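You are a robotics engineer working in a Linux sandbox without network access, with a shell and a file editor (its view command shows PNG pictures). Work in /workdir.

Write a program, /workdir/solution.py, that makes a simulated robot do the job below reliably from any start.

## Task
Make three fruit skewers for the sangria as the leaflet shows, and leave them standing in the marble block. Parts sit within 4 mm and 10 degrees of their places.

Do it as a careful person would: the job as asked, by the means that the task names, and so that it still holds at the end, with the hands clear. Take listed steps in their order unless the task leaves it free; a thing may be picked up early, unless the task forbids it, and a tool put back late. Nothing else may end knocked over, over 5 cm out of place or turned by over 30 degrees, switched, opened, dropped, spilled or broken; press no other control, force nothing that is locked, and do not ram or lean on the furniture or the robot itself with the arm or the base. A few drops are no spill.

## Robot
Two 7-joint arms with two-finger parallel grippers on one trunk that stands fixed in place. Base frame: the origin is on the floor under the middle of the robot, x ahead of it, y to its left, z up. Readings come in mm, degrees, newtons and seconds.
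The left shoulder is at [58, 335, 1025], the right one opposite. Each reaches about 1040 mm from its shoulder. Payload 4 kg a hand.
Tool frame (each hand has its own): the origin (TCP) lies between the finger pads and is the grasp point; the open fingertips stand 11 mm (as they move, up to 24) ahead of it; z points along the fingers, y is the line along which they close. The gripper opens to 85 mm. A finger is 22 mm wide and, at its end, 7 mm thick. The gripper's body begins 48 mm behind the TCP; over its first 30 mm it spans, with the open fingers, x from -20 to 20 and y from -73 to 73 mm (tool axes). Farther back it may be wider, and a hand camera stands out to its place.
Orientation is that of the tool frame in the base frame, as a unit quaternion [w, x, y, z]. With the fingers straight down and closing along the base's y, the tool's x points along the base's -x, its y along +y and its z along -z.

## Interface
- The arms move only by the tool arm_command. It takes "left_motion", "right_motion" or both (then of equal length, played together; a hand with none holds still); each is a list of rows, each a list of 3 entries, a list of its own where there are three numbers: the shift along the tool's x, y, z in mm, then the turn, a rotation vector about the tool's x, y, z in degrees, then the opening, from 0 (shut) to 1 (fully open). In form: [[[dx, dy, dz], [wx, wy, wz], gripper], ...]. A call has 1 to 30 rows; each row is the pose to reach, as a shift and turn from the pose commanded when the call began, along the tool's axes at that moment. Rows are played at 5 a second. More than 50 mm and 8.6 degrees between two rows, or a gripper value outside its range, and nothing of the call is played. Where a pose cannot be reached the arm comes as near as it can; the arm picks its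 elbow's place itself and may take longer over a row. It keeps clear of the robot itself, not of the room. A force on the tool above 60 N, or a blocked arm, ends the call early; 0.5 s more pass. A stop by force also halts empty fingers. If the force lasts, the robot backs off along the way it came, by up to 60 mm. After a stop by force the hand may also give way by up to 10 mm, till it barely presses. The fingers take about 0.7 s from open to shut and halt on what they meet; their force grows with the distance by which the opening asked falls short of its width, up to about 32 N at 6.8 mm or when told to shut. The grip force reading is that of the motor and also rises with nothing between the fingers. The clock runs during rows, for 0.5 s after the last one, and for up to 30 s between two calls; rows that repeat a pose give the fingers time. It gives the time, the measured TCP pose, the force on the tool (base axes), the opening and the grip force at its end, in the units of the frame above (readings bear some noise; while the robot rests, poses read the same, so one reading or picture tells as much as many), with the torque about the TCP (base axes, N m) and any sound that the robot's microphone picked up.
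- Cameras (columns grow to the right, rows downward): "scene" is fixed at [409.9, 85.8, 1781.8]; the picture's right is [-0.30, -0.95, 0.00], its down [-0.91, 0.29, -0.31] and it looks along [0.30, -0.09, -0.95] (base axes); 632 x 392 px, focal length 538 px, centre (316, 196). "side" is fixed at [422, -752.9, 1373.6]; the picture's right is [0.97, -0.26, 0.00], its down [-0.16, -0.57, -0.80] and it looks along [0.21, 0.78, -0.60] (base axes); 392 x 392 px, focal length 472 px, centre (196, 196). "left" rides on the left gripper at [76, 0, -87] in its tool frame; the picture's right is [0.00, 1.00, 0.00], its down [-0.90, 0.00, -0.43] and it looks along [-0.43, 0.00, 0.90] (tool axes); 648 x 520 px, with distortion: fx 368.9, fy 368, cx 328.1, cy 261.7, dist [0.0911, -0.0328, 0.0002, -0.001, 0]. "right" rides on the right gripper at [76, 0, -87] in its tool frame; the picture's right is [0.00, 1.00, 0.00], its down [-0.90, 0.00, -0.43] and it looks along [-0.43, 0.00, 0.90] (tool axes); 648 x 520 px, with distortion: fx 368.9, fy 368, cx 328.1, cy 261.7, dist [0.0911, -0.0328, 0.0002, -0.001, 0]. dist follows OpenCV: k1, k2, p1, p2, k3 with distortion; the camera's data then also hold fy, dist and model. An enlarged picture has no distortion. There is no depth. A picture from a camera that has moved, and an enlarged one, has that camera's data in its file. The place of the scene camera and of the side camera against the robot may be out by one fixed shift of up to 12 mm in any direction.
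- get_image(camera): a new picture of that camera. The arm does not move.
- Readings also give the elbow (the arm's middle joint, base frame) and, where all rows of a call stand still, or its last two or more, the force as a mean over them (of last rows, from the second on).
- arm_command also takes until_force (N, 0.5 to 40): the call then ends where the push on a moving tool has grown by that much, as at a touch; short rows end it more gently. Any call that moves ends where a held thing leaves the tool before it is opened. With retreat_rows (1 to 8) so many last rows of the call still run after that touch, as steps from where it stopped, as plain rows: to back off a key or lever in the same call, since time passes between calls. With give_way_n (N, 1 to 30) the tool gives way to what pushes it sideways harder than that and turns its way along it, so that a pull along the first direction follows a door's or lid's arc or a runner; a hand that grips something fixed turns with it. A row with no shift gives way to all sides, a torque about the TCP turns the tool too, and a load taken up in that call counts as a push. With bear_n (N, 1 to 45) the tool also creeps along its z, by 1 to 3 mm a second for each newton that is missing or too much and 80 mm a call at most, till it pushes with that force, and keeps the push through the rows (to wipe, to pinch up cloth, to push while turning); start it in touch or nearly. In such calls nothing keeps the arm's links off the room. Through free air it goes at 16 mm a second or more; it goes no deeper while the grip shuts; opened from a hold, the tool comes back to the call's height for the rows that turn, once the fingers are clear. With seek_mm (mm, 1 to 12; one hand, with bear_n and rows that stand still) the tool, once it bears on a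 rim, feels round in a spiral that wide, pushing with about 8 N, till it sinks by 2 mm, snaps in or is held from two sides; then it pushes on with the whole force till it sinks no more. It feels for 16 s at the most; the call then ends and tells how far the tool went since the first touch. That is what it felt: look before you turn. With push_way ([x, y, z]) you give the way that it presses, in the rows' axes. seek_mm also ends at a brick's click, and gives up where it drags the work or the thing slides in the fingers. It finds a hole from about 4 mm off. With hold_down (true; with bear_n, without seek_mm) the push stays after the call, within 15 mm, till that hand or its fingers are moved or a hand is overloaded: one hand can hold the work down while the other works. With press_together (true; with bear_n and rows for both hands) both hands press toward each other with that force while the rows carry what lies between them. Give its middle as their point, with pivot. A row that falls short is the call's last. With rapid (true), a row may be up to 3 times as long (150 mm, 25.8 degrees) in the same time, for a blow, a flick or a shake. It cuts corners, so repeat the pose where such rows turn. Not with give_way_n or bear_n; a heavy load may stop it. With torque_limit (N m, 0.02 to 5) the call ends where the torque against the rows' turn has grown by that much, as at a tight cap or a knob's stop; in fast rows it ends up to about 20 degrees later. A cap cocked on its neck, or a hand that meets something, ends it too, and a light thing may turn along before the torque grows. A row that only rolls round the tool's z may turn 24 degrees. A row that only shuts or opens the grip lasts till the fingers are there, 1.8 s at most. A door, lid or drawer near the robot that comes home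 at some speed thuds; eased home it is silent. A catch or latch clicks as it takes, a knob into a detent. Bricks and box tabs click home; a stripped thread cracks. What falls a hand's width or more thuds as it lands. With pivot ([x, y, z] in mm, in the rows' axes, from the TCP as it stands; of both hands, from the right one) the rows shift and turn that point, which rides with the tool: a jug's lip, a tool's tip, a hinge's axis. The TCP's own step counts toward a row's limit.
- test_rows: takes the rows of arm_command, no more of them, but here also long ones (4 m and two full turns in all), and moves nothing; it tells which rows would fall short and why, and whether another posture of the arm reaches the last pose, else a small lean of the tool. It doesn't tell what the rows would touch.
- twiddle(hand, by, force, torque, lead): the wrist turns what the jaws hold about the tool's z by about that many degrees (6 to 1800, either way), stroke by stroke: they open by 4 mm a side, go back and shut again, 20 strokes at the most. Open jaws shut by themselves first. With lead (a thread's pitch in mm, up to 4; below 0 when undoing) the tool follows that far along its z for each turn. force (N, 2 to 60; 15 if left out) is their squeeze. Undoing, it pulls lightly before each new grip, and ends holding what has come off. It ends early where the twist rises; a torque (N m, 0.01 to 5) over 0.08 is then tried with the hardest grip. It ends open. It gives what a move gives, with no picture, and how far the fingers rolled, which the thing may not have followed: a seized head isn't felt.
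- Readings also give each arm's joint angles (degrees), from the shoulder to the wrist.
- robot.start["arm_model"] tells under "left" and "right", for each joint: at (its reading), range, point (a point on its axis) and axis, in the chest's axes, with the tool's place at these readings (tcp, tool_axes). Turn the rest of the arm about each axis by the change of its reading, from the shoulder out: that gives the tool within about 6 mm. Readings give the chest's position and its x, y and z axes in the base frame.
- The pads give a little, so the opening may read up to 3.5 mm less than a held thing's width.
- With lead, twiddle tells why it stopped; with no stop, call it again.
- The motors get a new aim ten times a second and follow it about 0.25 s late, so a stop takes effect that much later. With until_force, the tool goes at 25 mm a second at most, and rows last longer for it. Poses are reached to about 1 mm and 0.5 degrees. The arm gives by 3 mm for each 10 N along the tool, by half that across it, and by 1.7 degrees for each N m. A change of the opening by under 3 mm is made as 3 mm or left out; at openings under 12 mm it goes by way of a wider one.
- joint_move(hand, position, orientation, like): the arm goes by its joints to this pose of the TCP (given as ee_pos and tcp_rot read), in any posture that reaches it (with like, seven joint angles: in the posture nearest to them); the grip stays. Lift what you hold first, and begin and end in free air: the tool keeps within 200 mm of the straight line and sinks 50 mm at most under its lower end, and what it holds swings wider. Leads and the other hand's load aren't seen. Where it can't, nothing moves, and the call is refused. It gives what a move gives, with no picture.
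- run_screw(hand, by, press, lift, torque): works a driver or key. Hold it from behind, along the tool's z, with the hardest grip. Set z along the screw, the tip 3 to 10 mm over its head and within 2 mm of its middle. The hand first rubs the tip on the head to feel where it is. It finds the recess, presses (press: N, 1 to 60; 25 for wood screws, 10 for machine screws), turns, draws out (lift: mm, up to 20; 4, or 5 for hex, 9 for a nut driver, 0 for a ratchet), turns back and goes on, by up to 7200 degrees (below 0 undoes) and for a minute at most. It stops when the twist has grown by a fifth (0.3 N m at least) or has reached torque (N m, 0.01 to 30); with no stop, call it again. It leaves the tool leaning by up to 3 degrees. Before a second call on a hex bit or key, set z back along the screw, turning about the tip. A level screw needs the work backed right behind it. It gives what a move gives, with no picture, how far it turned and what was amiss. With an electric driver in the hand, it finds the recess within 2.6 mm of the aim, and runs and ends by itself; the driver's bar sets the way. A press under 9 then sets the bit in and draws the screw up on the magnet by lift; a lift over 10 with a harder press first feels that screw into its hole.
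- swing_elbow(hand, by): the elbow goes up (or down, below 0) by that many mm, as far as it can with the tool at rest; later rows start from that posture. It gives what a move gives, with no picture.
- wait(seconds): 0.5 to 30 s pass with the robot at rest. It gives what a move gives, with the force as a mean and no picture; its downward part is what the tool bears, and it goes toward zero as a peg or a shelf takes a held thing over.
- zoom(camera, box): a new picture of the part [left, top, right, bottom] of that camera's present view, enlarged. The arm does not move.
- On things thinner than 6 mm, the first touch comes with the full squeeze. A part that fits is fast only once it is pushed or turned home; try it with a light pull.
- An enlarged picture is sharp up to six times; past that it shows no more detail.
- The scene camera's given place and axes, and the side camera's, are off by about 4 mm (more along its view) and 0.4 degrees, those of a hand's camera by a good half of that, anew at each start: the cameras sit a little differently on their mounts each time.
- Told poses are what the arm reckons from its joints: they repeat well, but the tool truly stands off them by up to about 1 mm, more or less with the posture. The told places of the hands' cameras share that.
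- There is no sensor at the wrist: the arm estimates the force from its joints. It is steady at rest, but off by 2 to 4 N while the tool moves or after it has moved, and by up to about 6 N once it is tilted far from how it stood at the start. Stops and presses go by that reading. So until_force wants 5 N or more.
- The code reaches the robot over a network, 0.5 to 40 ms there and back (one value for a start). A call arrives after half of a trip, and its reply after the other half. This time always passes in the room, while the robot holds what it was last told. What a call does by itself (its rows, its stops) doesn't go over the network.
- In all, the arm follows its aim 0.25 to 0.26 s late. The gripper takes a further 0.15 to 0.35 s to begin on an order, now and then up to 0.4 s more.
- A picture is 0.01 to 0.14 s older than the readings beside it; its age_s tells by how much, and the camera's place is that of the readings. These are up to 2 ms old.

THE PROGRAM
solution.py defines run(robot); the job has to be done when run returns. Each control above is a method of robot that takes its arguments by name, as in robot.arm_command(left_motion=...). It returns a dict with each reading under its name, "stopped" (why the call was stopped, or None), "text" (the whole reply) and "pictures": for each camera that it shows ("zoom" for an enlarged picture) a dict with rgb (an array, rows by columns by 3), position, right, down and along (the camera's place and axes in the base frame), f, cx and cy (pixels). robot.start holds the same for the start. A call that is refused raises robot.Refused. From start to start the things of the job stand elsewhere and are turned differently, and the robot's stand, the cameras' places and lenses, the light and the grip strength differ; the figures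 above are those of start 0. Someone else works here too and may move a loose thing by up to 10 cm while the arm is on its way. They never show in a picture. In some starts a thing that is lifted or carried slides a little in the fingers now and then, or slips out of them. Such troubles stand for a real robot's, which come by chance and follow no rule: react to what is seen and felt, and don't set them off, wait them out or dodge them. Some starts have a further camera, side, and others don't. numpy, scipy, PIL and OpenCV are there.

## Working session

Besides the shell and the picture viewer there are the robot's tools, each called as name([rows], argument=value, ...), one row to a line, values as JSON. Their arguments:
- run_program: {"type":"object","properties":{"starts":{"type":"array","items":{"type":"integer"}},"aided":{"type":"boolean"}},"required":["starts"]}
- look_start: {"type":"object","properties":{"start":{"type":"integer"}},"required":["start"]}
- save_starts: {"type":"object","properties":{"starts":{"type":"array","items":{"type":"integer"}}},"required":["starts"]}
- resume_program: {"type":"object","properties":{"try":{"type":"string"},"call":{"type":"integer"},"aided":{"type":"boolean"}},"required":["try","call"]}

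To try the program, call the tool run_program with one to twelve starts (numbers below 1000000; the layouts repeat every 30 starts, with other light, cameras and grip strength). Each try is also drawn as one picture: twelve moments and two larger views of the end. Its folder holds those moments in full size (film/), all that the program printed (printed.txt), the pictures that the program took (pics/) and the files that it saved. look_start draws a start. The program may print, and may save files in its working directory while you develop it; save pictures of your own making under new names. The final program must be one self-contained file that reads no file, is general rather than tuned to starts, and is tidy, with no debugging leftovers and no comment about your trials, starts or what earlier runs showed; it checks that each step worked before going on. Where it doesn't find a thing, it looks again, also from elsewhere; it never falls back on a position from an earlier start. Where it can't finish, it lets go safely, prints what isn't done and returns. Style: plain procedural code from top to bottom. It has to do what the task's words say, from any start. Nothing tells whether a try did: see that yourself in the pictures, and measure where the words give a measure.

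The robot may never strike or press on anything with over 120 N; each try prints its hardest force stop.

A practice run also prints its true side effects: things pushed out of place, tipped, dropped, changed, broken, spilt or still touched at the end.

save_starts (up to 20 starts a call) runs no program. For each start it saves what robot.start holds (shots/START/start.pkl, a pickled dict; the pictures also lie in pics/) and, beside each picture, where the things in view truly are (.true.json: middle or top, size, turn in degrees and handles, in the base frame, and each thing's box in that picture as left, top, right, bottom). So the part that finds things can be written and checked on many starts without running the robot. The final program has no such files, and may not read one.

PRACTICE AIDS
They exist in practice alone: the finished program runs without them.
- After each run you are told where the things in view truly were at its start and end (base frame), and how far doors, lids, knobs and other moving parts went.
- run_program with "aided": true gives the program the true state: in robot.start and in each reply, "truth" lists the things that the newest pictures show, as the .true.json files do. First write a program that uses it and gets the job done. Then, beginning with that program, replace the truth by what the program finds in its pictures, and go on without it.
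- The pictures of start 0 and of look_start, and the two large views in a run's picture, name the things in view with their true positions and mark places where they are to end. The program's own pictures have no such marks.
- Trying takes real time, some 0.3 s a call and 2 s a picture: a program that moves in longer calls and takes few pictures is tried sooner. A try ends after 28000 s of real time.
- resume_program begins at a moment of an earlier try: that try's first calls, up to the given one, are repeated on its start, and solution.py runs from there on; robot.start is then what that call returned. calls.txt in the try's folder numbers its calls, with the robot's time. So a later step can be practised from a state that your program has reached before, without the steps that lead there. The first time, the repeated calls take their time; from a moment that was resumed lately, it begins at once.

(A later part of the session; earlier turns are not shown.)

run_program(starts=[31,12,15,16,17,18], aided=true)

```text
start 31: the program ran to its end; ended at 1151 s after 686 calls; force stops 0; side effects: none; picture: runs/020_start31/film.png
truly, at the start (base frame, mm): marble block middle [749.0, -27.0, 759.0], turned -89.0 degrees; bamboo skewer middle [584.0, -24.0, 748.0], turned 90.0 degrees; orange wheel middle [763.0, -249.0, 755.0], turned 39.0 degrees; melon ball middle [606.0, 301.0, 761.0], turned 151.0 degrees; lemon wheel middle [777.0, 289.0, 755.0], turned -19.0 degrees; cored strawberry middle [590.0, -341.0, 764.0], turned -111.0 degrees; bamboo skewer middle [631.0, 35.0, 748.0], turned -95.0 degrees; orange wheel middle [587.0, -245.0, 755.0], turned -11.0 degrees; melon ball middle [689.0, 297.0, 761.0], turned -43.0 degrees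; lemon wheel middle [684.0, 198.0, 755.0], turned -85.0 degrees; cored strawberry middle [601.0, 208.0, 764.0], turned 131.0 degrees; bamboo skewer middle [681.0, 10.0, 748.0], turned 86.0 degrees; orange wheel middle [675.0, -342.0, 755.0], turned -26.0 degrees; melon ball middle [770.0, 196.0, 761.0], turned 104.0 degrees; lemon wheel middle [678.0, -251.0, 755.0], turned 77.0 degrees; cored strawberry middle [759.0, -350.0, 764.0], turned -116.0 degrees
truly, at the end (base frame, mm): marble block middle [749.0, -27.0, 759.0], turned -89.0 degrees; bamboo skewer middle [749.0, -27.0, 840.0], turned 1.0 degrees; orange wheel middle [748.0, -27.0, 824.0], turned 7.0 degrees; melon ball middle [746.0, 50.0, 842.0], turned -157.0 degrees; lemon wheel middle [748.0, 51.0, 861.0], turned 31.0 degrees; cored strawberry middle [749.0, -28.0, 882.0], turned -161.0 degrees; bamboo skewer middle [747.0, 50.0, 840.0], turned 1.0 degrees; orange wheel middle [746.0, 51.0, 824.0], turned -59.0 degrees; melon ball middle [749.0, -27.0, 842.0], turned 7.0 degrees; lemon wheel middle [749.0, -27.0, 861.0], turned -31.0 degrees; cored strawberry middle [747.0, 50.0, 882.0], turned -178.0 degrees; bamboo skewer middle [750.0, -105.0, 840.0], turned 1.0 degrees; orange wheel middle [750.0, -105.0, 824.0], turned -75.0 degrees; melon ball middle [749.0, -105.0, 842.0], turned 156.0 degrees; lemon wheel middle [750.0, -105.0, 861.0], turned 27.0 degrees; cored strawberry middle [750.0, -106.0, 882.0], turned -164.0 degrees
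[53] inject skewer stand_skewer/travel [589. -17. 827.] [-60.   8.] op 0.0
[85] inject skewer stand_skewer/travel [598. -66. 854.] [-8. 56.] op 0.0
[121] inject skewer pick/put_down/travel [580. -35. 850.] [41. 40.] op 0.0
[260] inject orange thread_fruit/travel [ 715. -252.  815.] [50. 40.] op 0.0
[571] inject strawberry thread_fruit/lower [742. -28. 936.] [ 2. 40.] op 4.3
[633-643] wedge 0 toward 90 [0, 4, 0] -> True [0, 0, 0]
[653-655] wedge 1 toward 180 [0, 0, 0] -> True [0, 0, 0]
[665-683] wedge 2 toward 270 [0, 0, 4] -> True [0, 0, 0]
Skewer 1 is done.
Skewer 2 is done.
Skewer 3 is done.
calls 686 real 816

start 12: the program ran to its end; ended at 1329 s after 808 calls; force stops 0; side effects: none; picture: runs/020_start12/film.png
truly, at the start (base frame, mm): marble block middle [761.0, 20.0, 759.0], turned -89.0 degrees; bamboo skewer middle [580.0, -1.0, 748.0], turned 97.0 degrees; orange wheel middle [757.0, -213.0, 755.0], turned 43.0 degrees; melon ball middle [611.0, 336.0, 761.0], turned 156.0 degrees; lemon wheel middle [783.0, 336.0, 755.0], turned -15.0 degrees; cored strawberry middle [591.0, -317.0, 764.0], turned -107.0 degrees; bamboo skewer middle [629.0, -28.0, 748.0], turned -92.0 degrees; orange wheel middle [582.0, -222.0, 755.0], turned -7.0 degrees; melon ball middle [694.0, 338.0, 761.0], turned -38.0 degrees; lemon wheel middle [697.0, 239.0, 755.0], turned -81.0 degrees; cored strawberry middle [613.0, 243.0, 764.0], turned 135.0 degrees; bamboo skewer middle [676.0, 10.0, 748.0], turned 91.0 degrees; orange wheel middle [676.0, -312.0, 755.0], turned -22.0 degrees; melon ball middle [783.0, 243.0, 761.0], turned 108.0 degrees; lemon wheel middle [672.0, -221.0, 755.0], turned 81.0 degrees; cored strawberry middle [761.0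, -314.0, 764.0], turned -112.0 degrees
truly, at the end (base frame, mm): marble block middle [761.0, 20.0, 759.0], turned -89.0 degrees; bamboo skewer middle [762.0, 20.0, 840.0], turned -179.0 degrees; orange wheel middle [762.0, 98.0, 824.0], turned -10.0 degrees; melon ball middle [764.0, -58.0, 842.0], turned -39.0 degrees; lemon wheel middle [761.0, 97.0, 861.0], turned 36.0 degrees; cored strawberry middle [764.0, -58.0, 882.0], turned -156.0 degrees; bamboo skewer middle [763.0, -58.0, 840.0], turned 1.0 degrees; orange wheel middle [761.0, 20.0, 824.0], turned -56.0 degrees; melon ball middle [762.0, 20.0, 842.0], turned 22.0 degrees; lemon wheel middle [762.0, 19.0, 861.0], turned -28.0 degrees; cored strawberry middle [761.0, 98.0, 882.0], turned -170.0 degrees; bamboo skewer middle [761.0, 98.0, 840.0], turned 1.0 degrees; orange wheel middle [764.0, -58.0, 824.0], turned -71.0 degrees; melon ball middle [760.0, 98.0, 842.0], turned 160.0 degrees; lemon wheel middle [764.0, -58.0, 861.0], turned 33.0 degrees; cored strawberry middle [762.0, 19.0, 882.0], turned -111.0 degrees
[55] inject skewer stand_skewer [666.  30. 856.] [ 1. 68.] op 3.9
[93] inject skewer stand_skewer/travel [605. -15. 852.] [-9. 58.] op 0.0
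[130] inject skewer pick/put_down/travel [570.   0. 807.] [ 0. 40.] op 0.0
[234] inject orange thread_fruit/aim_at_pin [753.  99. 959.] [ 1. 40.] op 0.0
[333] inject melon thread_fruit [636.  97. 865.] [ 1. 40.] op 17.1
[372] inject melon thread_fruit/aim_at_pin [750.  99. 958.] [ 1. 40.] op 0.0
[568] inject lemon thread_fruit/lower [754.  20. 948.] [ 1. 40.] op 19.3
[639] inject strawberry thread_fruit/lower [752.  98. 952.] [ 1. 40.] op 0.0
[675] inject strawberry thread_fruit/travel [640. -54. 815.] [11. 40.] op 30.5
[769-772] wedge 0 toward 90 [0, 0, 0] -> True [0, 0, 0]
[782-784] wedge 1 toward 180 [0, 0, 0] -> True [0, 0, 0]
[794-805] wedge 2 toward 270 [0, 4, 0] -> True [0, 0, 0]
Skewer 1 is done.
Skewer 2 is done.
Skewer 3 is done.
calls 808 real 934

start 15: the program ran to its end; ended at 1109 s after 670 calls; force stops 0; side effects: none; picture: runs/020_start15/film.png
truly, at the start (base frame, mm): marble block middle [764.0, -23.0, 759.0], turned -78.0 degrees; bamboo skewer middle [574.0, 28.0, 748.0], turned 81.0 degrees; orange wheel middle [766.0, -244.0, 755.0], turned 41.0 degrees; melon ball middle [590.0, 336.0, 761.0], turned 160.0 degrees; lemon wheel middle [761.0, 348.0, 755.0], turned -11.0 degrees; cored strawberry middle [595.0, -340.0, 764.0], turned -110.0 degrees; bamboo skewer middle [625.0, -65.0, 748.0], turned -88.0 degrees; orange wheel middle [591.0, -244.0, 755.0], turned -10.0 degrees; melon ball middle [673.0, 343.0, 761.0], turned -34.0 degrees; lemon wheel middle [682.0, 245.0, 755.0], turned -77.0 degrees; cored strawberry middle [599.0, 243.0, 764.0], turned 140.0 degrees; bamboo skewer middle [671.0, 81.0, 748.0], turned 95.0 degrees; orange wheel middle [680.0, -339.0, 755.0], turned -25.0 degrees; melon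 ball middle [768.0, 256.0, 761.0], turned 112.0 degrees; lemon wheel middle [681.0, -248.0, 755.0], turned 78.0 degrees; cored strawberry middle [765.0, -345.0, 764.0], turned -114.0 degrees
truly, at the end (base frame, mm): marble block middle [764.0, -23.0, 759.0], turned -78.0 degrees; bamboo skewer middle [781.0, -99.0, 840.0], turned 12.0 degrees; orange wheel middle [748.0, 53.0, 824.0], turned 2.0 degrees; melon ball middle [763.0, -23.0, 842.0], turned -138.0 degrees; lemon wheel middle [749.0, 53.0, 861.0], turned 51.0 degrees; cored strawberry middle [764.0, -22.0, 882.0], turned -140.0 degrees; bamboo skewer middle [764.0, -23.0, 840.0], turned -78.0 degrees; orange wheel middle [764.0, -22.0, 824.0], turned -46.0 degrees; melon ball middle [748.0, 53.0, 842.0], turned 29.0 degrees; lemon wheel middle [764.0, -22.0, 861.0], turned 35.0 degrees; cored strawberry middle [749.0, 53.0, 882.0], turned -158.0 degrees; bamboo skewer middle [749.0, 53.0, 840.0], turned 12.0 degrees; orange wheel middle [781.0, -100.0, 824.0], turned -63.0 degrees; melon ball middle [781.0, -99.0, 842.0], turned 174.0 degrees; lemon wheel middle [781.0, -99.0, 861.0], turned 40.0 degrees; cored strawberry middle [781.0, -99.0, 882.0], turned -151.0 degrees
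[57] inject skewer stand_skewer/travel [622. -80. 817.] [78. -6.] op 5.4
[88] inject skewer stand_skewer/travel [620. -62. 815.] [ 66. -10.] op 0.0
[127] inject skewer stand_skewer/travel [591. -69. 814.] [120. -13.] op 6.8
[420] inject lemon thread_fruit/travel [647.   2. 815.] [ 2. 40.] op 0.0
[545] inject strawberry thread_fruit/sight_pin/travel [698. -36. 960.] [12. 40.] op 0.0
[636-639] wedge 0 toward 135 [0, 0, 0] -> True [0, 0, 0]
[650-652] wedge 1 toward 0 [0, 0, 0] -> True [0, 0, 0]
[663-666] wedge 2 toward 90 [0, 0, 0] -> True [0, 0, 0]
Skewer 1 is done.
Skewer 2 is done.
Skewer 3 is done.
calls 670 real 786

start 16: the program ran to its end; ended at 1232 s after 758 calls; force stops 0; side effects: none; picture: runs/020_start16/film.png
truly, at the start (base frame, mm): marble block middle [778.0, 16.0, 759.0], turned -93.0 degrees; bamboo skewer middle [552.0, -25.0, 748.0], turned 89.0 degrees; orange wheel middle [757.0, -257.0, 755.0], turned 43.0 degrees; melon ball middle [609.0, 314.0, 761.0], turned 158.0 degrees; lemon wheel middle [781.0, 321.0, 755.0], turned -13.0 degrees; cored strawberry middle [591.0, -362.0, 764.0], turned -107.0 degrees; bamboo skewer middle [620.0, 47.0, 748.0], turned -103.0 degrees; orange wheel middle [581.0, -266.0, 755.0], turned -7.0 degrees; melon ball middle [692.0, 319.0, 761.0], turned -36.0 degrees; lemon wheel middle [698.0, 221.0, 755.0], turned -79.0 degrees; cored strawberry middle [615.0, 221.0, 764.0], turned 138.0 degrees; bamboo skewer middle [687.0, -19.0, 748.0], turned 86.0 degrees; orange wheel middle [676.0, -357.0, 755.0], turned -22.0 degrees; melon ball middle [784.0, 228.0, 761.0], turned 110.0 degrees; lemon wheel middle [672.0, -266.0, 755.0], turned 81.0 degrees; cored strawberry middle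 [761.0, -359.0, 764.0], turned -112.0 degrees
truly, at the end (base frame, mm): marble block middle [778.0, 16.0, 759.0], turned -93.0 degrees; bamboo skewer middle [774.0, -61.0, 840.0], turned -3.0 degrees; orange wheel middle [780.0, 93.0, 824.0], turned 29.0 degrees; melon ball middle [778.0, 15.0, 842.0], turned -165.0 degrees; lemon wheel middle [781.0, 93.0, 861.0], turned 39.0 degrees; cored strawberry middle [778.0, 15.0, 882.0], turned 178.0 degrees; bamboo skewer middle [781.0, 94.0, 840.0], turned -3.0 degrees; orange wheel middle [780.0, 15.0, 824.0], turned -59.0 degrees; melon ball middle [782.0, 94.0, 842.0], turned 24.0 degrees; lemon wheel middle [778.0, 16.0, 861.0], turned -27.0 degrees; cored strawberry middle [781.0, 94.0, 882.0], turned -174.0 degrees; bamboo skewer middle [779.0, 16.0, 840.0], turned -3.0 degrees; orange wheel middle [775.0, -62.0, 824.0], turned -75.0 degrees; melon ball middle [773.0, -61.0, 842.0], turned 158.0 degrees; lemon wheel middle [774.0, -61.0, 861.0], turned 29.0 degrees; cored strawberry middle [773.0, -61.0, 882.0], turned -166.0 degrees
[28] inject skewer stand_skewer/travel [630. -12. 851.] [-13.  58.] op 0.0
[82] inject skewer stand_skewer/travel [625. -17. 853.] [-8. 63.] op 0.0
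[138] inject skewer stand_skewer/travel [620.  39. 833.] [37. 23.] op 0.0
[249] Setback with the orange for socket 1: the orange slipped out of the fingers.
[383] inject melon thread_fruit/lower [774.  96. 942.] [-2. 40.] op 18.5
[480] inject lemon thread_fruit/travel [660. 282. 816.] [-40.  40.] op 0.0
[630] inject strawberry pick/close_on [ 756. -364.  816.] [50. 40.] op 6.0
[667] inject strawberry thread_fruit/aim_at_pin [768.  16. 961.] [-3. 40.] op 0.0
[727-729] wedge 0 toward 45 [0, 0, 0] -> True [0, 0, 0]
[739-742] wedge 1 toward 135 [0, 0, 0] -> True [0, 0, 0]
[752-755] wedge 2 toward 0 [0, 0, 0] -> True [0, 0, 0]
Skewer 1 is done.
Skewer 2 is done.
Skewer 3 is done.
calls 758 real 859

start 17: the program ran to its end; ended at 1252 s after 743 calls; force stops 0; side effects: none; picture: runs/020_start17/film.png
truly, at the start (base frame, mm): marble block middle [760.0, 17.0, 759.0], turned -101.0 degrees; bamboo skewer middle [570.0, -34.0, 748.0], turned 99.0 degrees; orange wheel middle [774.0, -203.0, 755.0], turned 39.0 degrees; melon ball middle [613.0, 335.0, 761.0], turned 148.0 degrees; lemon wheel middle [783.0, 314.0, 755.0], turned -22.0 degrees; cored strawberry middle [600.0, -293.0, 764.0], turned -111.0 degrees; bamboo skewer middle [629.0, 55.0, 748.0], turned -89.0 degrees; orange wheel middle [598.0, -197.0, 755.0], turned -12.0 degrees; melon ball middle [696.0, 326.0, 761.0], turned -46.0 degrees; lemon wheel middle [686.0, 229.0, 755.0], turned -88.0 degrees; cored strawberry middle [604.0, 243.0, 764.0], turned 128.0 degrees; bamboo skewer middle [669.0, 30.0, 748.0], turned 94.0 degrees; orange wheel middle [685.0, -295.0, 755.0], turned -27.0 degrees; melon ball middle [772.0, 222.0, 761.0], turned 101.0 degrees; lemon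 wheel middle [689.0, -204.0, 755.0], turned 77.0 degrees; cored strawberry middle [770.0, -304.0, 764.0], turned -116.0 degrees
truly, at the end (base frame, mm): marble block middle [760.0, 17.0, 759.0], turned -101.0 degrees; bamboo skewer middle [745.0, -59.0, 840.0], turned -11.0 degrees; orange wheel middle [760.0, 17.0, 824.0], turned -23.0 degrees; melon ball middle [773.0, 94.0, 842.0], turned -177.0 degrees; lemon wheel middle [774.0, 93.0, 861.0], turned 16.0 degrees; cored strawberry middle [760.0, 16.0, 882.0], turned -172.0 degrees; bamboo skewer middle [760.0, 17.0, 840.0], turned -11.0 degrees; orange wheel middle [774.0, 92.0, 824.0], turned -71.0 degrees; melon ball middle [744.0, -59.0, 842.0], turned 28.0 degrees; lemon wheel middle [760.0, 16.0, 861.0], turned -50.0 degrees; cored strawberry middle [774.0, 93.0, 882.0], turned 167.0 degrees; bamboo skewer middle [774.0, 93.0, 840.0], turned -11.0 degrees; orange wheel middle [744.0, -59.0, 824.0], turned -87.0 degrees; melon ball middle [760.0, 17.0, 842.0], turned 140.0 degrees; lemon wheel middle [745.0, -59.0, 861.0], turned 41.0 degrees; cored strawberry middle [745.0, -60.0, 882.0], turned -122.0 degrees
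[78] inject skewer stand_skewer/travel [601.   6. 857.] [-11.  68.] op 4.5
[119] inject skewer stand_skewer [729. -59. 854.] [-11.  68.] op 4.5
[281] inject melon thread_fruit/lower [764.  96. 951.] [-11.  40.] op 19.2
[316] inject melon thread_fruit/travel [637.  88. 816.] [-17.  40.] op 0.0
[471] Setback with the lemon for socket 3: the lemon slipped out of the fingers.
[593] inject strawberry thread_fruit/travel [ 671. -311.  817.] [50. 40.] op 3.8
[629] Setback with the strawberry for socket 3: the strawberry slipped out of the fingers.
[671] inject strawberry thread_fruit/lower [736. -58. 941.] [-11.  40.] op 2.8
[687-705] wedge 0 toward 90 [0, 0, 4] -> True [0, 0, 0]
[716-718] wedge 1 toward 180 [0, 0, 0] -> True [0, 0, 0]
[729-740] wedge 2 toward 270 [4, 0, 0] -> True [0, 0, 0]
Skewer 1 is done.
Skewer 2 is done.
Skewer 3 is done.
calls 743 real 871

start 18: the program ran to its end; ended at 1254 s after 746 calls; force stops 0; side effects: none; picture: runs/020_start18/film.png
truly, at the start (base frame, mm): marble block middle [775.0, -10.0, 759.0], turned -82.0 degrees; bamboo skewer middle [577.0, 63.0, 748.0], turned 99.0 degrees; orange wheel middle [762.0, -205.0, 755.0], turned 48.0 degrees; melon ball middle [588.0, 339.0, 761.0], turned 161.0 degrees; lemon wheel middle [759.0, 355.0, 755.0], turned -10.0 degrees; cored strawberry middle [604.0, -322.0, 764.0], turned -103.0 degrees; bamboo skewer middle [638.0, -5.0, 748.0], turned -91.0 degrees; orange wheel middle [588.0, -227.0, 755.0], turned -3.0 degrees; melon ball middle [671.0, 349.0, 761.0], turned -33.0 degrees; lemon wheel middle [682.0, 251.0, 755.0], turned -76.0 degrees; cored strawberry middle [599.0, 247.0, 764.0], turned 141.0 degrees; bamboo skewer middle [679.0, -43.0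, 748.0], turned 86.0 degrees; orange wheel middle [689.0, -310.0, 755.0], turned -18.0 degrees; melon ball middle [767.0, 263.0, 761.0], turned 113.0 degrees; lemon wheel middle [678.0, -220.0, 755.0], turned 86.0 degrees; cored strawberry middle [774.0, -306.0, 764.0], turned -107.0 degrees
truly, at the end (base frame, mm): marble block middle [775.0, -10.0, 759.0], turned -82.0 degrees; bamboo skewer middle [787.0, -87.0, 840.0], turned 8.0 degrees; orange wheel middle [764.0, 67.0, 824.0], turned 2.0 degrees; melon ball middle [786.0, -87.0, 842.0], turned -87.0 degrees; lemon wheel middle [764.0, 67.0, 861.0], turned 49.0 degrees; cored strawberry middle [787.0, -88.0, 882.0], turned -148.0 degrees; bamboo skewer middle [775.0, -10.0, 840.0], turned 8.0 degrees; orange wheel middle [775.0, -11.0, 824.0], turned -44.0 degrees; melon ball middle [774.0, -11.0, 842.0], turned 26.0 degrees; lemon wheel middle [775.0, -11.0, 861.0], turned -16.0 degrees; cored strawberry middle [763.0, 67.0, 882.0], turned -160.0 degrees; bamboo skewer middle [763.0, 67.0, 840.0], turned 8.0 degrees; orange wheel middle [787.0, -88.0, 824.0], turned -58.0 degrees; melon ball middle [763.0, 67.0, 842.0], turned 171.0 degrees; lemon wheel middle [786.0, -88.0, 861.0], turned 44.0 degrees; cored strawberry middle [775.0, -11.0, 882.0], turned 2.0 degrees
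[30] inject skewer stand_skewer [688.  57. 859.] [ 8. 68.] op 4.5
[94] inject skewer pick/close_on [636. -34. 809.] [ 89. -22.] op 0.0
[123] inject skewer pick/put_down/travel [655. -10. 849.] [84. 40.] op 0.0
[293] inject melon pick/close_on [664. 356. 817.] [-50.  40.] op 0.0
[325] inject melon thread_fruit [640.  50. 864.] [ 8. 40.] op 17.3
[569] inject strawberry thread_fruit/sight_pin/travel [691. -23. 960.] [ 9. 40.] op 0.0
[647] inject strawberry thread_fruit/lower [768. -11. 949.] [ 8. 40.] op 0.0
[707-717] wedge 0 toward 270 [0, 0, 4] -> True [0, 0, 0]
[728-730] wedge 1 toward 45 [0, 0, 0] -> True [0, 0, 0]
[741-743] wedge 2 toward 135 [0, 0, 0] -> True [0, 0, 0]
Skewer 1 is done.
Skewer 2 is done.
Skewer 3 is done.
calls 746 real 902
```

```bash
cd /workdir; wc -l w/main.py; awk 'length>120{print FILENAME": "FNR": "length}' w/main.py; python3 -m py_compile w/main.py && echo ok; sed -n 1,380p w/main.py
```

```text
1079 w/main.py
ok
"""Make three fruit skewers as the leaflet shows and leave them standing in the marble block.

Lengths are in mm and angles in degrees. A hand's attitude is given as a yaw (the heading that it
faces) and a tilt (how far its fingers are raised from straight down toward that heading). Every
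fine move is aimed with the camera of the hand that makes it.
"""
from contextlib import suppress
from itertools import product
from types import SimpleNamespace as Record

import cv2
import numpy as np
from scipy.ndimage import gaussian_filter1d, maximum_filter1d
from scipy.spatial.transform import Rotation

UP = np.array([0.0, 0.0, 1.0])
SIDE = {"left": 1, "right": -1}
EASY_POSTURE = [0, 13, 0, 106, 0, 35, 0]
CAMERA_DOWN_TILT = 25.5     # the hand's camera looks straight down
THREADING_TILT = 40         # the hand's camera looks down the bore of a held fruit
TABLE_TILTS = (-40, 62)     # between these, the fingers are the hand's lowest part

TABLE, BOARD, BLOCK_TOP = 740, 749, 778
MAP_CORNER, MAP_SIZE = np.array([500, -440]), (450, 880)    # maps of the table have one cell per mm
LEAFLET_X, LEAFLET_HALF_WIDTH = 835, 220
BLOCK_LENGTH, BLOCK_WIDTH, SOCKET_PITCH, SOCKET_WIDTH, SOCKET_DEPTH = 236, 72, 78, 17, 20
HANDLE_LENGTH, PIN_LENGTH = 60, 105
BLOCKED = 400               # the cost of a pose in which the hand would touch something

# In the leaflet's order. colour: least hue, most hue, least saturation. levels: the heights between
# which a part is about as wide as it gets. rings: the radius and height of each circle that shows when
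# a fruit is seen along its bore. leans: how far from upright a fruit can come to rest on its side.
# profile: its radius and height from one mouth of the bore round to the other.
PARTS = {
    "skewer": Record(width=16, height=16, colour=(33, 46, 0.25), levels=(1, 15)),
    "orange": Record(width=54, height=12, colour=(12, 35, 0.2), levels=(3, 11),
                     rings=[(3.5, 1), (6.25, 12), (21.6, 12)], leans=()),
    "melon": Record(width=31, height=25, colour=(62, 150, 0.16), levels=(9, 16),
                    rings=[(3.5, 1), (4.15, 25), (8.95, 25), (14.75, 13)], leans=(71, 84),
                    profile=[(4.4, 0), (9, 0), (12.9, 4), (14.9, 8.5), (15.4, 12.5), (14.9, 16.5), (12.9, 21),
                             (9, 25), (4.4, 25)]),
    "lemon": Record(width=44, height=12, colour=(45, 62, 0.3), levels=(3, 11),
                    rings=[(3.5, 1), (5.1, 12), (17.4, 12)], leans=()),
    "strawberry": Record(width=34, height=31, colour=(-25, 15, 0.3), levels=(8, 16),
                         rings=[(3.5, 1), (4.7, 31), (6.7, 31), (16.1, 11)], leans=(110,),
                         profile=[(4.7, 0), (12.5, 0), (15.6, 4), (16.6, 9), (15.9, 15), (13.6, 22), (10.5, 27.5),
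                                  (6.7, 31), (4.7, 31)]),
}


class Setback(Exception):
    """A step did not go as it should."""


# ---------------------------------------------------------------- geometry

def heading(yaw):
    return np.array([np.cos(np.radians(yaw)), np.sin(np.radians(yaw)), 0.0])


def attitude(yaw, tilt):
    """The tool's axes as the columns of a matrix."""
    cos, sin = np.cos(np.radians(tilt)), np.sin(np.radians(tilt))
    return np.column_stack([cos * heading(yaw) + sin * UP, heading(yaw - 90), sin * heading(yaw) - cos * UP])


def turned(points, yaw):
    return np.asarray(points, float) @ np.array([heading(yaw), heading(yaw + 90), UP])


def unwrapped(hand, yaw):
    """The same yaw, within the range that this hand's wrist turns through."""
    low = -180 - 20 * SIDE[hand]
    return (yaw - low) % 360 + low


def apart(a, b):
    return np.hypot(a[0] - b[0], a[1] - b[1])


def rectangle(length, width):
    return np.array([[1, 1, 0], [-1, 1, 0], [-1, -1, 0], [1, -1, 0], [1, 1, 0]]) * [length / 2, width / 2, 0]


def circle(radius, count=24):
    return radius * np.array([heading(360 * k / count) for k in range(count + 1)])


def pieces(corners, length):
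    """A chain of corners, cut into straight pieces of about that length."""
    parts = []
    for a, b in zip(corners, corners[1:]):
        points = np.linspace(a, b, max(1, round(np.linalg.norm(np.subtract(b, a)) / length)) + 1)
        parts.append(np.stack([points[:-1], points[1:]], 1))
    return np.concatenate(parts)


def fingertip(opening):
    """How far the fingertips stand ahead of the TCP."""
    return np.interp(opening, [0, 32, 44, 54, 70, 85], [24, 23.6, 22, 20.4, 16.5, 11])


def stretch(hand, position, angles):
    """How far the wrist is from the shoulder in this pose."""
    return np.linalg.norm(position - 310 * attitude(*angles)[:, 2] - [58, 335 * SIDE[hand], 1025])


def finger_drop(tilt, opening):
    """How far the fingers reach below the TCP."""
    return fingertip(opening) * np.cos(np.radians(tilt)) + 11 * abs(np.sin(np.radians(tilt)))


def socket(block, index):
    """The middle of a socket's mouth; the first is the leftmost."""
    return block.top + (1 - index) * SOCKET_PITCH * heading(block.yaw + 90)


def seat(job, hand, index, layer):
    """The point on a skewer where its fruit of that layer (from 0) rests."""
    below = sum(part.height for part in list(PARTS.values())[1:layer + 1])
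    return socket(job.blocks[hand], index) + (HANDLE_LENGTH - SOCKET_DEPTH + below) * UP


# ---------------------------------------------------------------- moving

def pose(job, hand):
    w, x, y, z = job.reply[hand + "_tcp_rot"]
    return np.array(job.reply[hand + "_ee_pos"], float), Rotation.from_quat([x, y, z, w]).as_matrix()


def yaw_and_tilt(job, hand):
    axes = pose(job, hand)[1]
    yaw, tilt = np.degrees(np.arctan2([axes[0, 1], axes[2, 0]], [-axes[1, 1], -axes[2, 2]]))
    return np.array([unwrapped(hand, yaw), tilt])


def command(job, hand, rows, **options):
    """Play rows of (shift, turn). Returns whether a force that was asked for ended them."""
    motion = [[list(shift), list(turn), job.opening[hand] / 85] for shift, turn in rows]
    job.reply = job.robot.arm_command(**{hand + "_motion": motion}, **options)
    stopped = job.reply["stopped"]
    if job.load and ("left the tool" in (stopped or "") or job.reply[hand + "_opening"] < job.load.least):
        job.slipped, job.load = job.load, None
        raise Setback(f"the {job.slipped.kind} slipped out of the fingers")
    if stopped and not options:
        raise Setback(stopped)
    return bool(stopped)


def move(job, hand, position, angles=None, step=40, settle=0, **options):
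    """Go straight to a position and a (yaw, tilt), by at most step mm a row. Returns whether a touch ended it."""
    job.angles[hand] = angles = job.angles[hand] if angles is None else np.array(angles, float)
    count = 30
    while count >= 30:
        (here, axes), now = pose(job, hand), yaw_and_tilt(job, hand)
        count = int(max(np.linalg.norm(position - here) / step, np.linalg.norm(angles - now) / 7.5)) + 1
        shares = np.minimum(np.arange(1, count + settle + 1)[:30] / count, 1)
        rows = [(share * (position - here) @ axes,
                 Rotation.from_matrix(axes.T @ attitude(*(now + share * (angles - now)))).as_rotvec(degrees=True))
                for share in shares]
        if command(job, hand, rows, **options):
            return True
        if (np.linalg.norm(here + shares[-1] * (position - here) - pose(job, hand)[0]) > 12
                or np.linalg.norm(now + shares[-1] * (angles - now) - yaw_and_tilt(job, hand)) > 6):
            raise Setback("the arm fell short of a pose")
    return False


def set_opening(job, hand, opening):
    if abs(opening - job.opening[hand]) > 1:
        job.opening[hand] = min(opening, 85)
        command(job, hand, [(np.zeros(3), np.zeros(3))] * 2)


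def lower(job, hand, position, expected=None, step=3, force=8):
    """Go down to a position, or till something is met; returns the height that was reached.

    The force reading is noisy, so a touch above the expected height counts only if it comes twice.
    """
    last = None
    for _ in range(6):
        touched = move(job, hand, position, step=step, until_force=force)
        height = pose(job, hand)[0][2]
        if not touched or (expected is not None and height < expected) or (last and last - height < 2):
            break
        last = height
    return height


# ---------------------------------------------------------------- keeping clear

def cells(points):
    """The (row, column) of the map cell under each point."""
    return np.clip(np.round(np.asarray(points)[..., :2] - MAP_CORNER), 0, np.subtract(MAP_SIZE, 1)).astype(np.int32)


def raise_map(heights, outline, top):
    patch = cv2.fillConvexPoly(np.zeros_like(heights), np.ascontiguousarray(cells(outline)[:, ::-1]), float(top))
    np.maximum(heights, patch, out=heights)


def footprint(thing, margin=0):
    """The outline of a loose thing, or of a skewer's handle."""
    width = PARTS[thing.kind].width + 2 * margin
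    if thing.kind == "skewer":
        return thing.at + turned(rectangle(HANDLE_LENGTH + 2 * margin, width), thing.yaw)
    return thing.at + circle(width / 2, 12)


def pin_outline(skewer):
    """Points all round the pin of a lying skewer."""
    corners = rectangle(PIN_LENGTH, 5) + [(HANDLE_LENGTH + PIN_LENGTH) / 2, 0, 0]
    return skewer.at + turned(pieces(corners, 10)[:, 0], skewer.yaw)


def obstacle_maps(job, hand, but=None):
    """Maps of how high things stand on the table, with ever wider margins round them."""
    heights = job.ground.copy()
    raise_map(heights, rectangle(120, 2 * LEAFLET_HALF_WIDTH) + [LEAFLET_X + 60, 0, 0], TABLE + 80)
    raise_map(heights, rectangle(120, 2 * LEAFLET_HALF_WIDTH) + [LEAFLET_X + 85, 0, 0], TABLE + 300)
    for index, stack in enumerate(job.stacks):
        if stack:
            base = seat(job, hand, index, 0)
            raise_map(heights, base + circle(7), base[2] + PIN_LENGTH)
            raise_map(heights, base + circle(13), base[2])
        for layer, kind in enumerate(stack[1:]):
            raise_map(heights, base + circle(PARTS[kind].width / 2 + 2), seat(job, hand, index, layer + 1)[2])
    for thing in job.things:
        if thing is not but:
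            part = PARTS[thing.kind]
            raise_map(heights, footprint(thing), thing.at[2] + (part.width if thing.lean else part.height))
            if thing.kind == "skewer":
                raise_map(heights, pin_outline(thing), thing.at[2] + 11)
    return [cv2.dilate(heights, cv2.getStructuringElement(cv2.MORPH_ELLIPSE, (2 * margin + 1,) * 2))
            for margin in (1, 3, 6, 10)]


def hand_points(opening):
    """Points all over the hand, in its tool frame."""
    y, tip = opening / 2, fingertip(opening)
    boxes = [((-9, 9), (y, y + 7), (tip - 3, tip)), ((-11, 11), (y, y + 7), (tip - 38, tip - 3)),
             ((-7, 7), (y + 7, y + 12), (tip - 38, tip - 8)), ((-14, 14), (y + 5, y + 29), (tip - 60, tip - 42)),
             ((-20, 20), (0, 68), (-95, -52)), ((-56, 38), (0, 38), (-160, -85)), ((38, 96), (0, 14), (-116, -84)),
             ((-46, 76), (0, 46), (-260, -138))]
    half = np.concatenate([np.stack(np.meshgrid(*[
        np.linspace(low, high, int((high - low) / (5 if box[2][1] > -40 else 14)) + 2) for low, high in box
    ]), -1).reshape(-1, 3) for box in boxes])
    return np.concatenate([half, half * [1, -1, 1]])


def crowding(maps, points, spare=0):
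    """A cost for points that are to stay spare mm above everything: 0 if they keep the widest margin."""
    row, column = cells(points).T
    return (BLOCKED, 60, 20, 5, 0)[sum(bool((points[:, 2] > heights[row, column] + spare).all()) for heights in maps)]


def travel(job, hand, position, angles, step=40, settle=0):
    """Go to a pose: straight if that way is free, or else over or round what is in the way."""
    def cost(route):
        poses = np.concatenate([np.linspace(a, b, int(np.linalg.norm((b - a) / [12, 12, 12, 5, 5])) + 2)
                                for a, b in zip(route, route[1:])])
        costs = [crowding(maps, p[:3] + body @ attitude(*p[3:]).T, 5) for p in poses]
        reach = max(stretch(hand, p[:3], p[3:]) for p in poses)
        return max(costs) + 100 * costs.count(BLOCKED) + 3 * max(0, reach - 728)

    maps = obstacle_maps(job, hand)
    body = np.concatenate([hand_points(job.opening[hand])] + ([job.load.points] if job.load else []))
    start = np.concatenate([pose(job, hand)[0], yaw_and_tilt(job, hand)])
    goal = np.array([*position, unwrapped(hand, angles[0]), angles[1]])
    routes = [[start, goal]]
    if cost(routes[0]):
        for level, rounding in product((850, 900, 960, 1010), (False, True)):
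            ends = [np.array([*p[:2], max(p[2], level), *p[3:]]) for p in (start, goal)]
            nearer = [np.array([min(p[0], 580), *p[1:]]) for p in ends if rounding]
            routes.append([ends[0], *nearer, ends[1]])
    last = start
    for point in min(routes, key=cost):
        if not (np.allclose(point, last) or np.allclose(point, goal)):
            move(job, hand, point[:3], point[3:], step)
        last = point
    move(job, hand, goal[:3], goal[3:], step, settle)


def park(job, hand):
    """Take a hand out of the way, and bring the arm back to its easy posture."""
    position, angles = np.array([560.0, 330 * SIDE[hand], 1000]), (0, CAMERA_DOWN_TILT)
    if np.linalg.norm(pose(job, hand)[0] - position) > 5:
        travel(job, hand, position, angles)
    if np.abs(np.subtract(job.reply[hand + "_joint angles"], EASY_POSTURE)).max() > 40:
        x, y, z, w = Rotation.from_matrix(attitude(*angles)).as_quat()
        with suppress(job.robot.Refused):
            job.reply = job.robot.joint_move(hand=hand, position=list(position), orientation=[w, x, y, z],
                                             like=EASY_POSTURE)


def use(job, hand):
    """Make this hand the only one over the work."""
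    if job.hand != hand:
        park(job, job.hand)
        job.hand = hand
        park(job, hand)


# ---------------------------------------------------------------- pictures

def project(pic, points):
    offset = np.asarray(points, float) - pic["position"]
    depth = np.maximum(offset @ pic["along"], 1.0)
    x, y = offset @ pic["right"] / depth, offset @ pic["down"] / depth
    if pic.get("dist") is not None:
        k1, k2, p1, p2, k3 = pic["dist"]
        r2 = np.minimum(x * x + y * y, 2.0)
        gain = 1 + r2 * (k1 + r2 * (k2 + r2 * k3))
        x, y = (x * gain + 2 * p1 * x * y + p2 * (r2 + 2 * x * x),
                y * gain + 2 * p2 * x * y + p1 * (r2 + 2 * y * y))
    return np.stack([pic["cx"] + pic["f"] * x, pic["cy"] + pic.get("fy", pic["f"]) * y], -1)


def sample(image, pixels, border=cv2.BORDER_CONSTANT):
    grid = pixels.reshape(len(pixels), -1, 2).astype(np.float32)
    values = cv2.remap(image, grid, None, cv2.INTER_LINEAR, borderMode=border)
    return values.reshape(pixels.shape[:-1] + image.shape[2:])


def look(job, hand, at=None, size=None):
    """A calibrated picture from a hand's camera, or a close-up, size mm wide, of the point at."""
    camera, (position, axes) = job.cameras[hand], pose(job, hand)
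    if at is None:
        pic = dict(job.robot.get_image(camera=hand)["pictures"][hand])
    else:
        lens = job.robot.start["pictures"][hand]
        right, down, depth = camera.axes @ ((at - position) @ axes - camera.place)
        half = max(54, size / 2 * lens["f"] / depth) * np.array([1, 0.8])
        middle = np.clip(lens["f"] * np.array([right, down]) / depth + [lens["cx"], lens["cy"]],
                         half, lens["rgb"].shape[1::-1] - half)
        box = [int(n) for n in (*(middle - half), *(middle + half))]
        pic = dict(job.robot.zoom(camera=hand, box=box)["pictures"]["zoom"])
    pic["position"] = position + axes @ camera.place
    pic["right"], pic["down"], pic["along"] = camera.axes @ axes.T
    pic["rgb"] = cv2.GaussianBlur((pic["rgb"] * camera.gains).astype(np.float32), (0, 0), 0.7)
    pic["log"] = np.log(pic["rgb"] + 8)
    pic["clear"] = np.ones(pic["rgb"].shape[:2], np.float32)
    y, tip = job.reply[hand + "_opening"] / 2 - 0.5, fingertip(job.reply[hand + "_opening"]) + 1
    finger = np.array([[12, y, tip], [-12, y, tip], [12, y + 13, tip], [-20, y - 4, -50], [20, y + 50, -50]])
    for side in (1, -1):
        outline = project(pic, position + finger * [1, side, 1] @ axes.T).astype(np.int32)
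        cv2.fillConvexPoly(pic["clear"], cv2.convexHull(outline), 0)
    return pic


def fit_edges(pic, image, model, start, span, strong=0.3):
    """Find the parameters, within span of start, that lay a model's edges on those of a picture.

    model(parameters) gives straight pieces of edge in space. In an image of one channel, the bright
    side is on their left. Returns the parameters and how well the edges show, from 0 to 1.
    """
    best, span = np.array(start, float), np.array(span, float)
    blur = max(1.0, pic["f"] / 700)
    count = 17 if len(best) > 3 else 35
    steps = np.stack(np.meshgrid(*[np.linspace(-1, 1, count)] * len(best)), -1).reshape(-1, len(best))
    for scale in (1, 1, 0.3, 0.09, 0.03):
        ends = project(pic, model(best))
        along = ends[:, 1] - ends[:, 0]
        normal = along[:, ::-1] * [1, -1] / np.linalg.norm(along, axis=1, keepdims=True)
        nudged = [project(pic, model(best + 0.01 * unit)) - ends for unit in np.eye(len(best))]
        rates = scale * span[:, None] * (np.mean(nudged, axis=2) * normal).sum(2) / 0.01
        reach = np.abs(rates).sum(0)
        offsets = np.arange(-reach.max() - 4 * blur, reach.max() + 4 * blur, 0.25)
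        lines = ends[:, :1] + np.linspace(0.05, 0.95, 10)[:, None] * along[:, None]
        pixels = lines[:, None] + offsets[:, None, None] * normal[:, None, None]
        profiles = sample(image, pixels, cv2.BORDER_REPLICATE).mean(2)
        slopes = gaussian_filter1d(profiles, 4 * blur, axis=1, order=1) * 10 * blur
        votes = np.tanh((np.linalg.norm(slopes, axis=2) if slopes.ndim == 3 else np.maximum(slopes, 0)) / strong)
        scores = sum(np.interp(steps @ rate, offsets, maximum_filter1d(vote, 2 * int(2 * far / count) + 1))
                     for rate, vote, far in zip(rates.T, votes, reach)) / len(votes)
        tried = best + scale * span * steps
        scores[(np.abs(tried - start) > 1.2 * span).any(1)] = 0
        best = tried[np.argmax(scores - 1e-3 * (steps ** 2).sum(1))]
    return best, scores.max()
```

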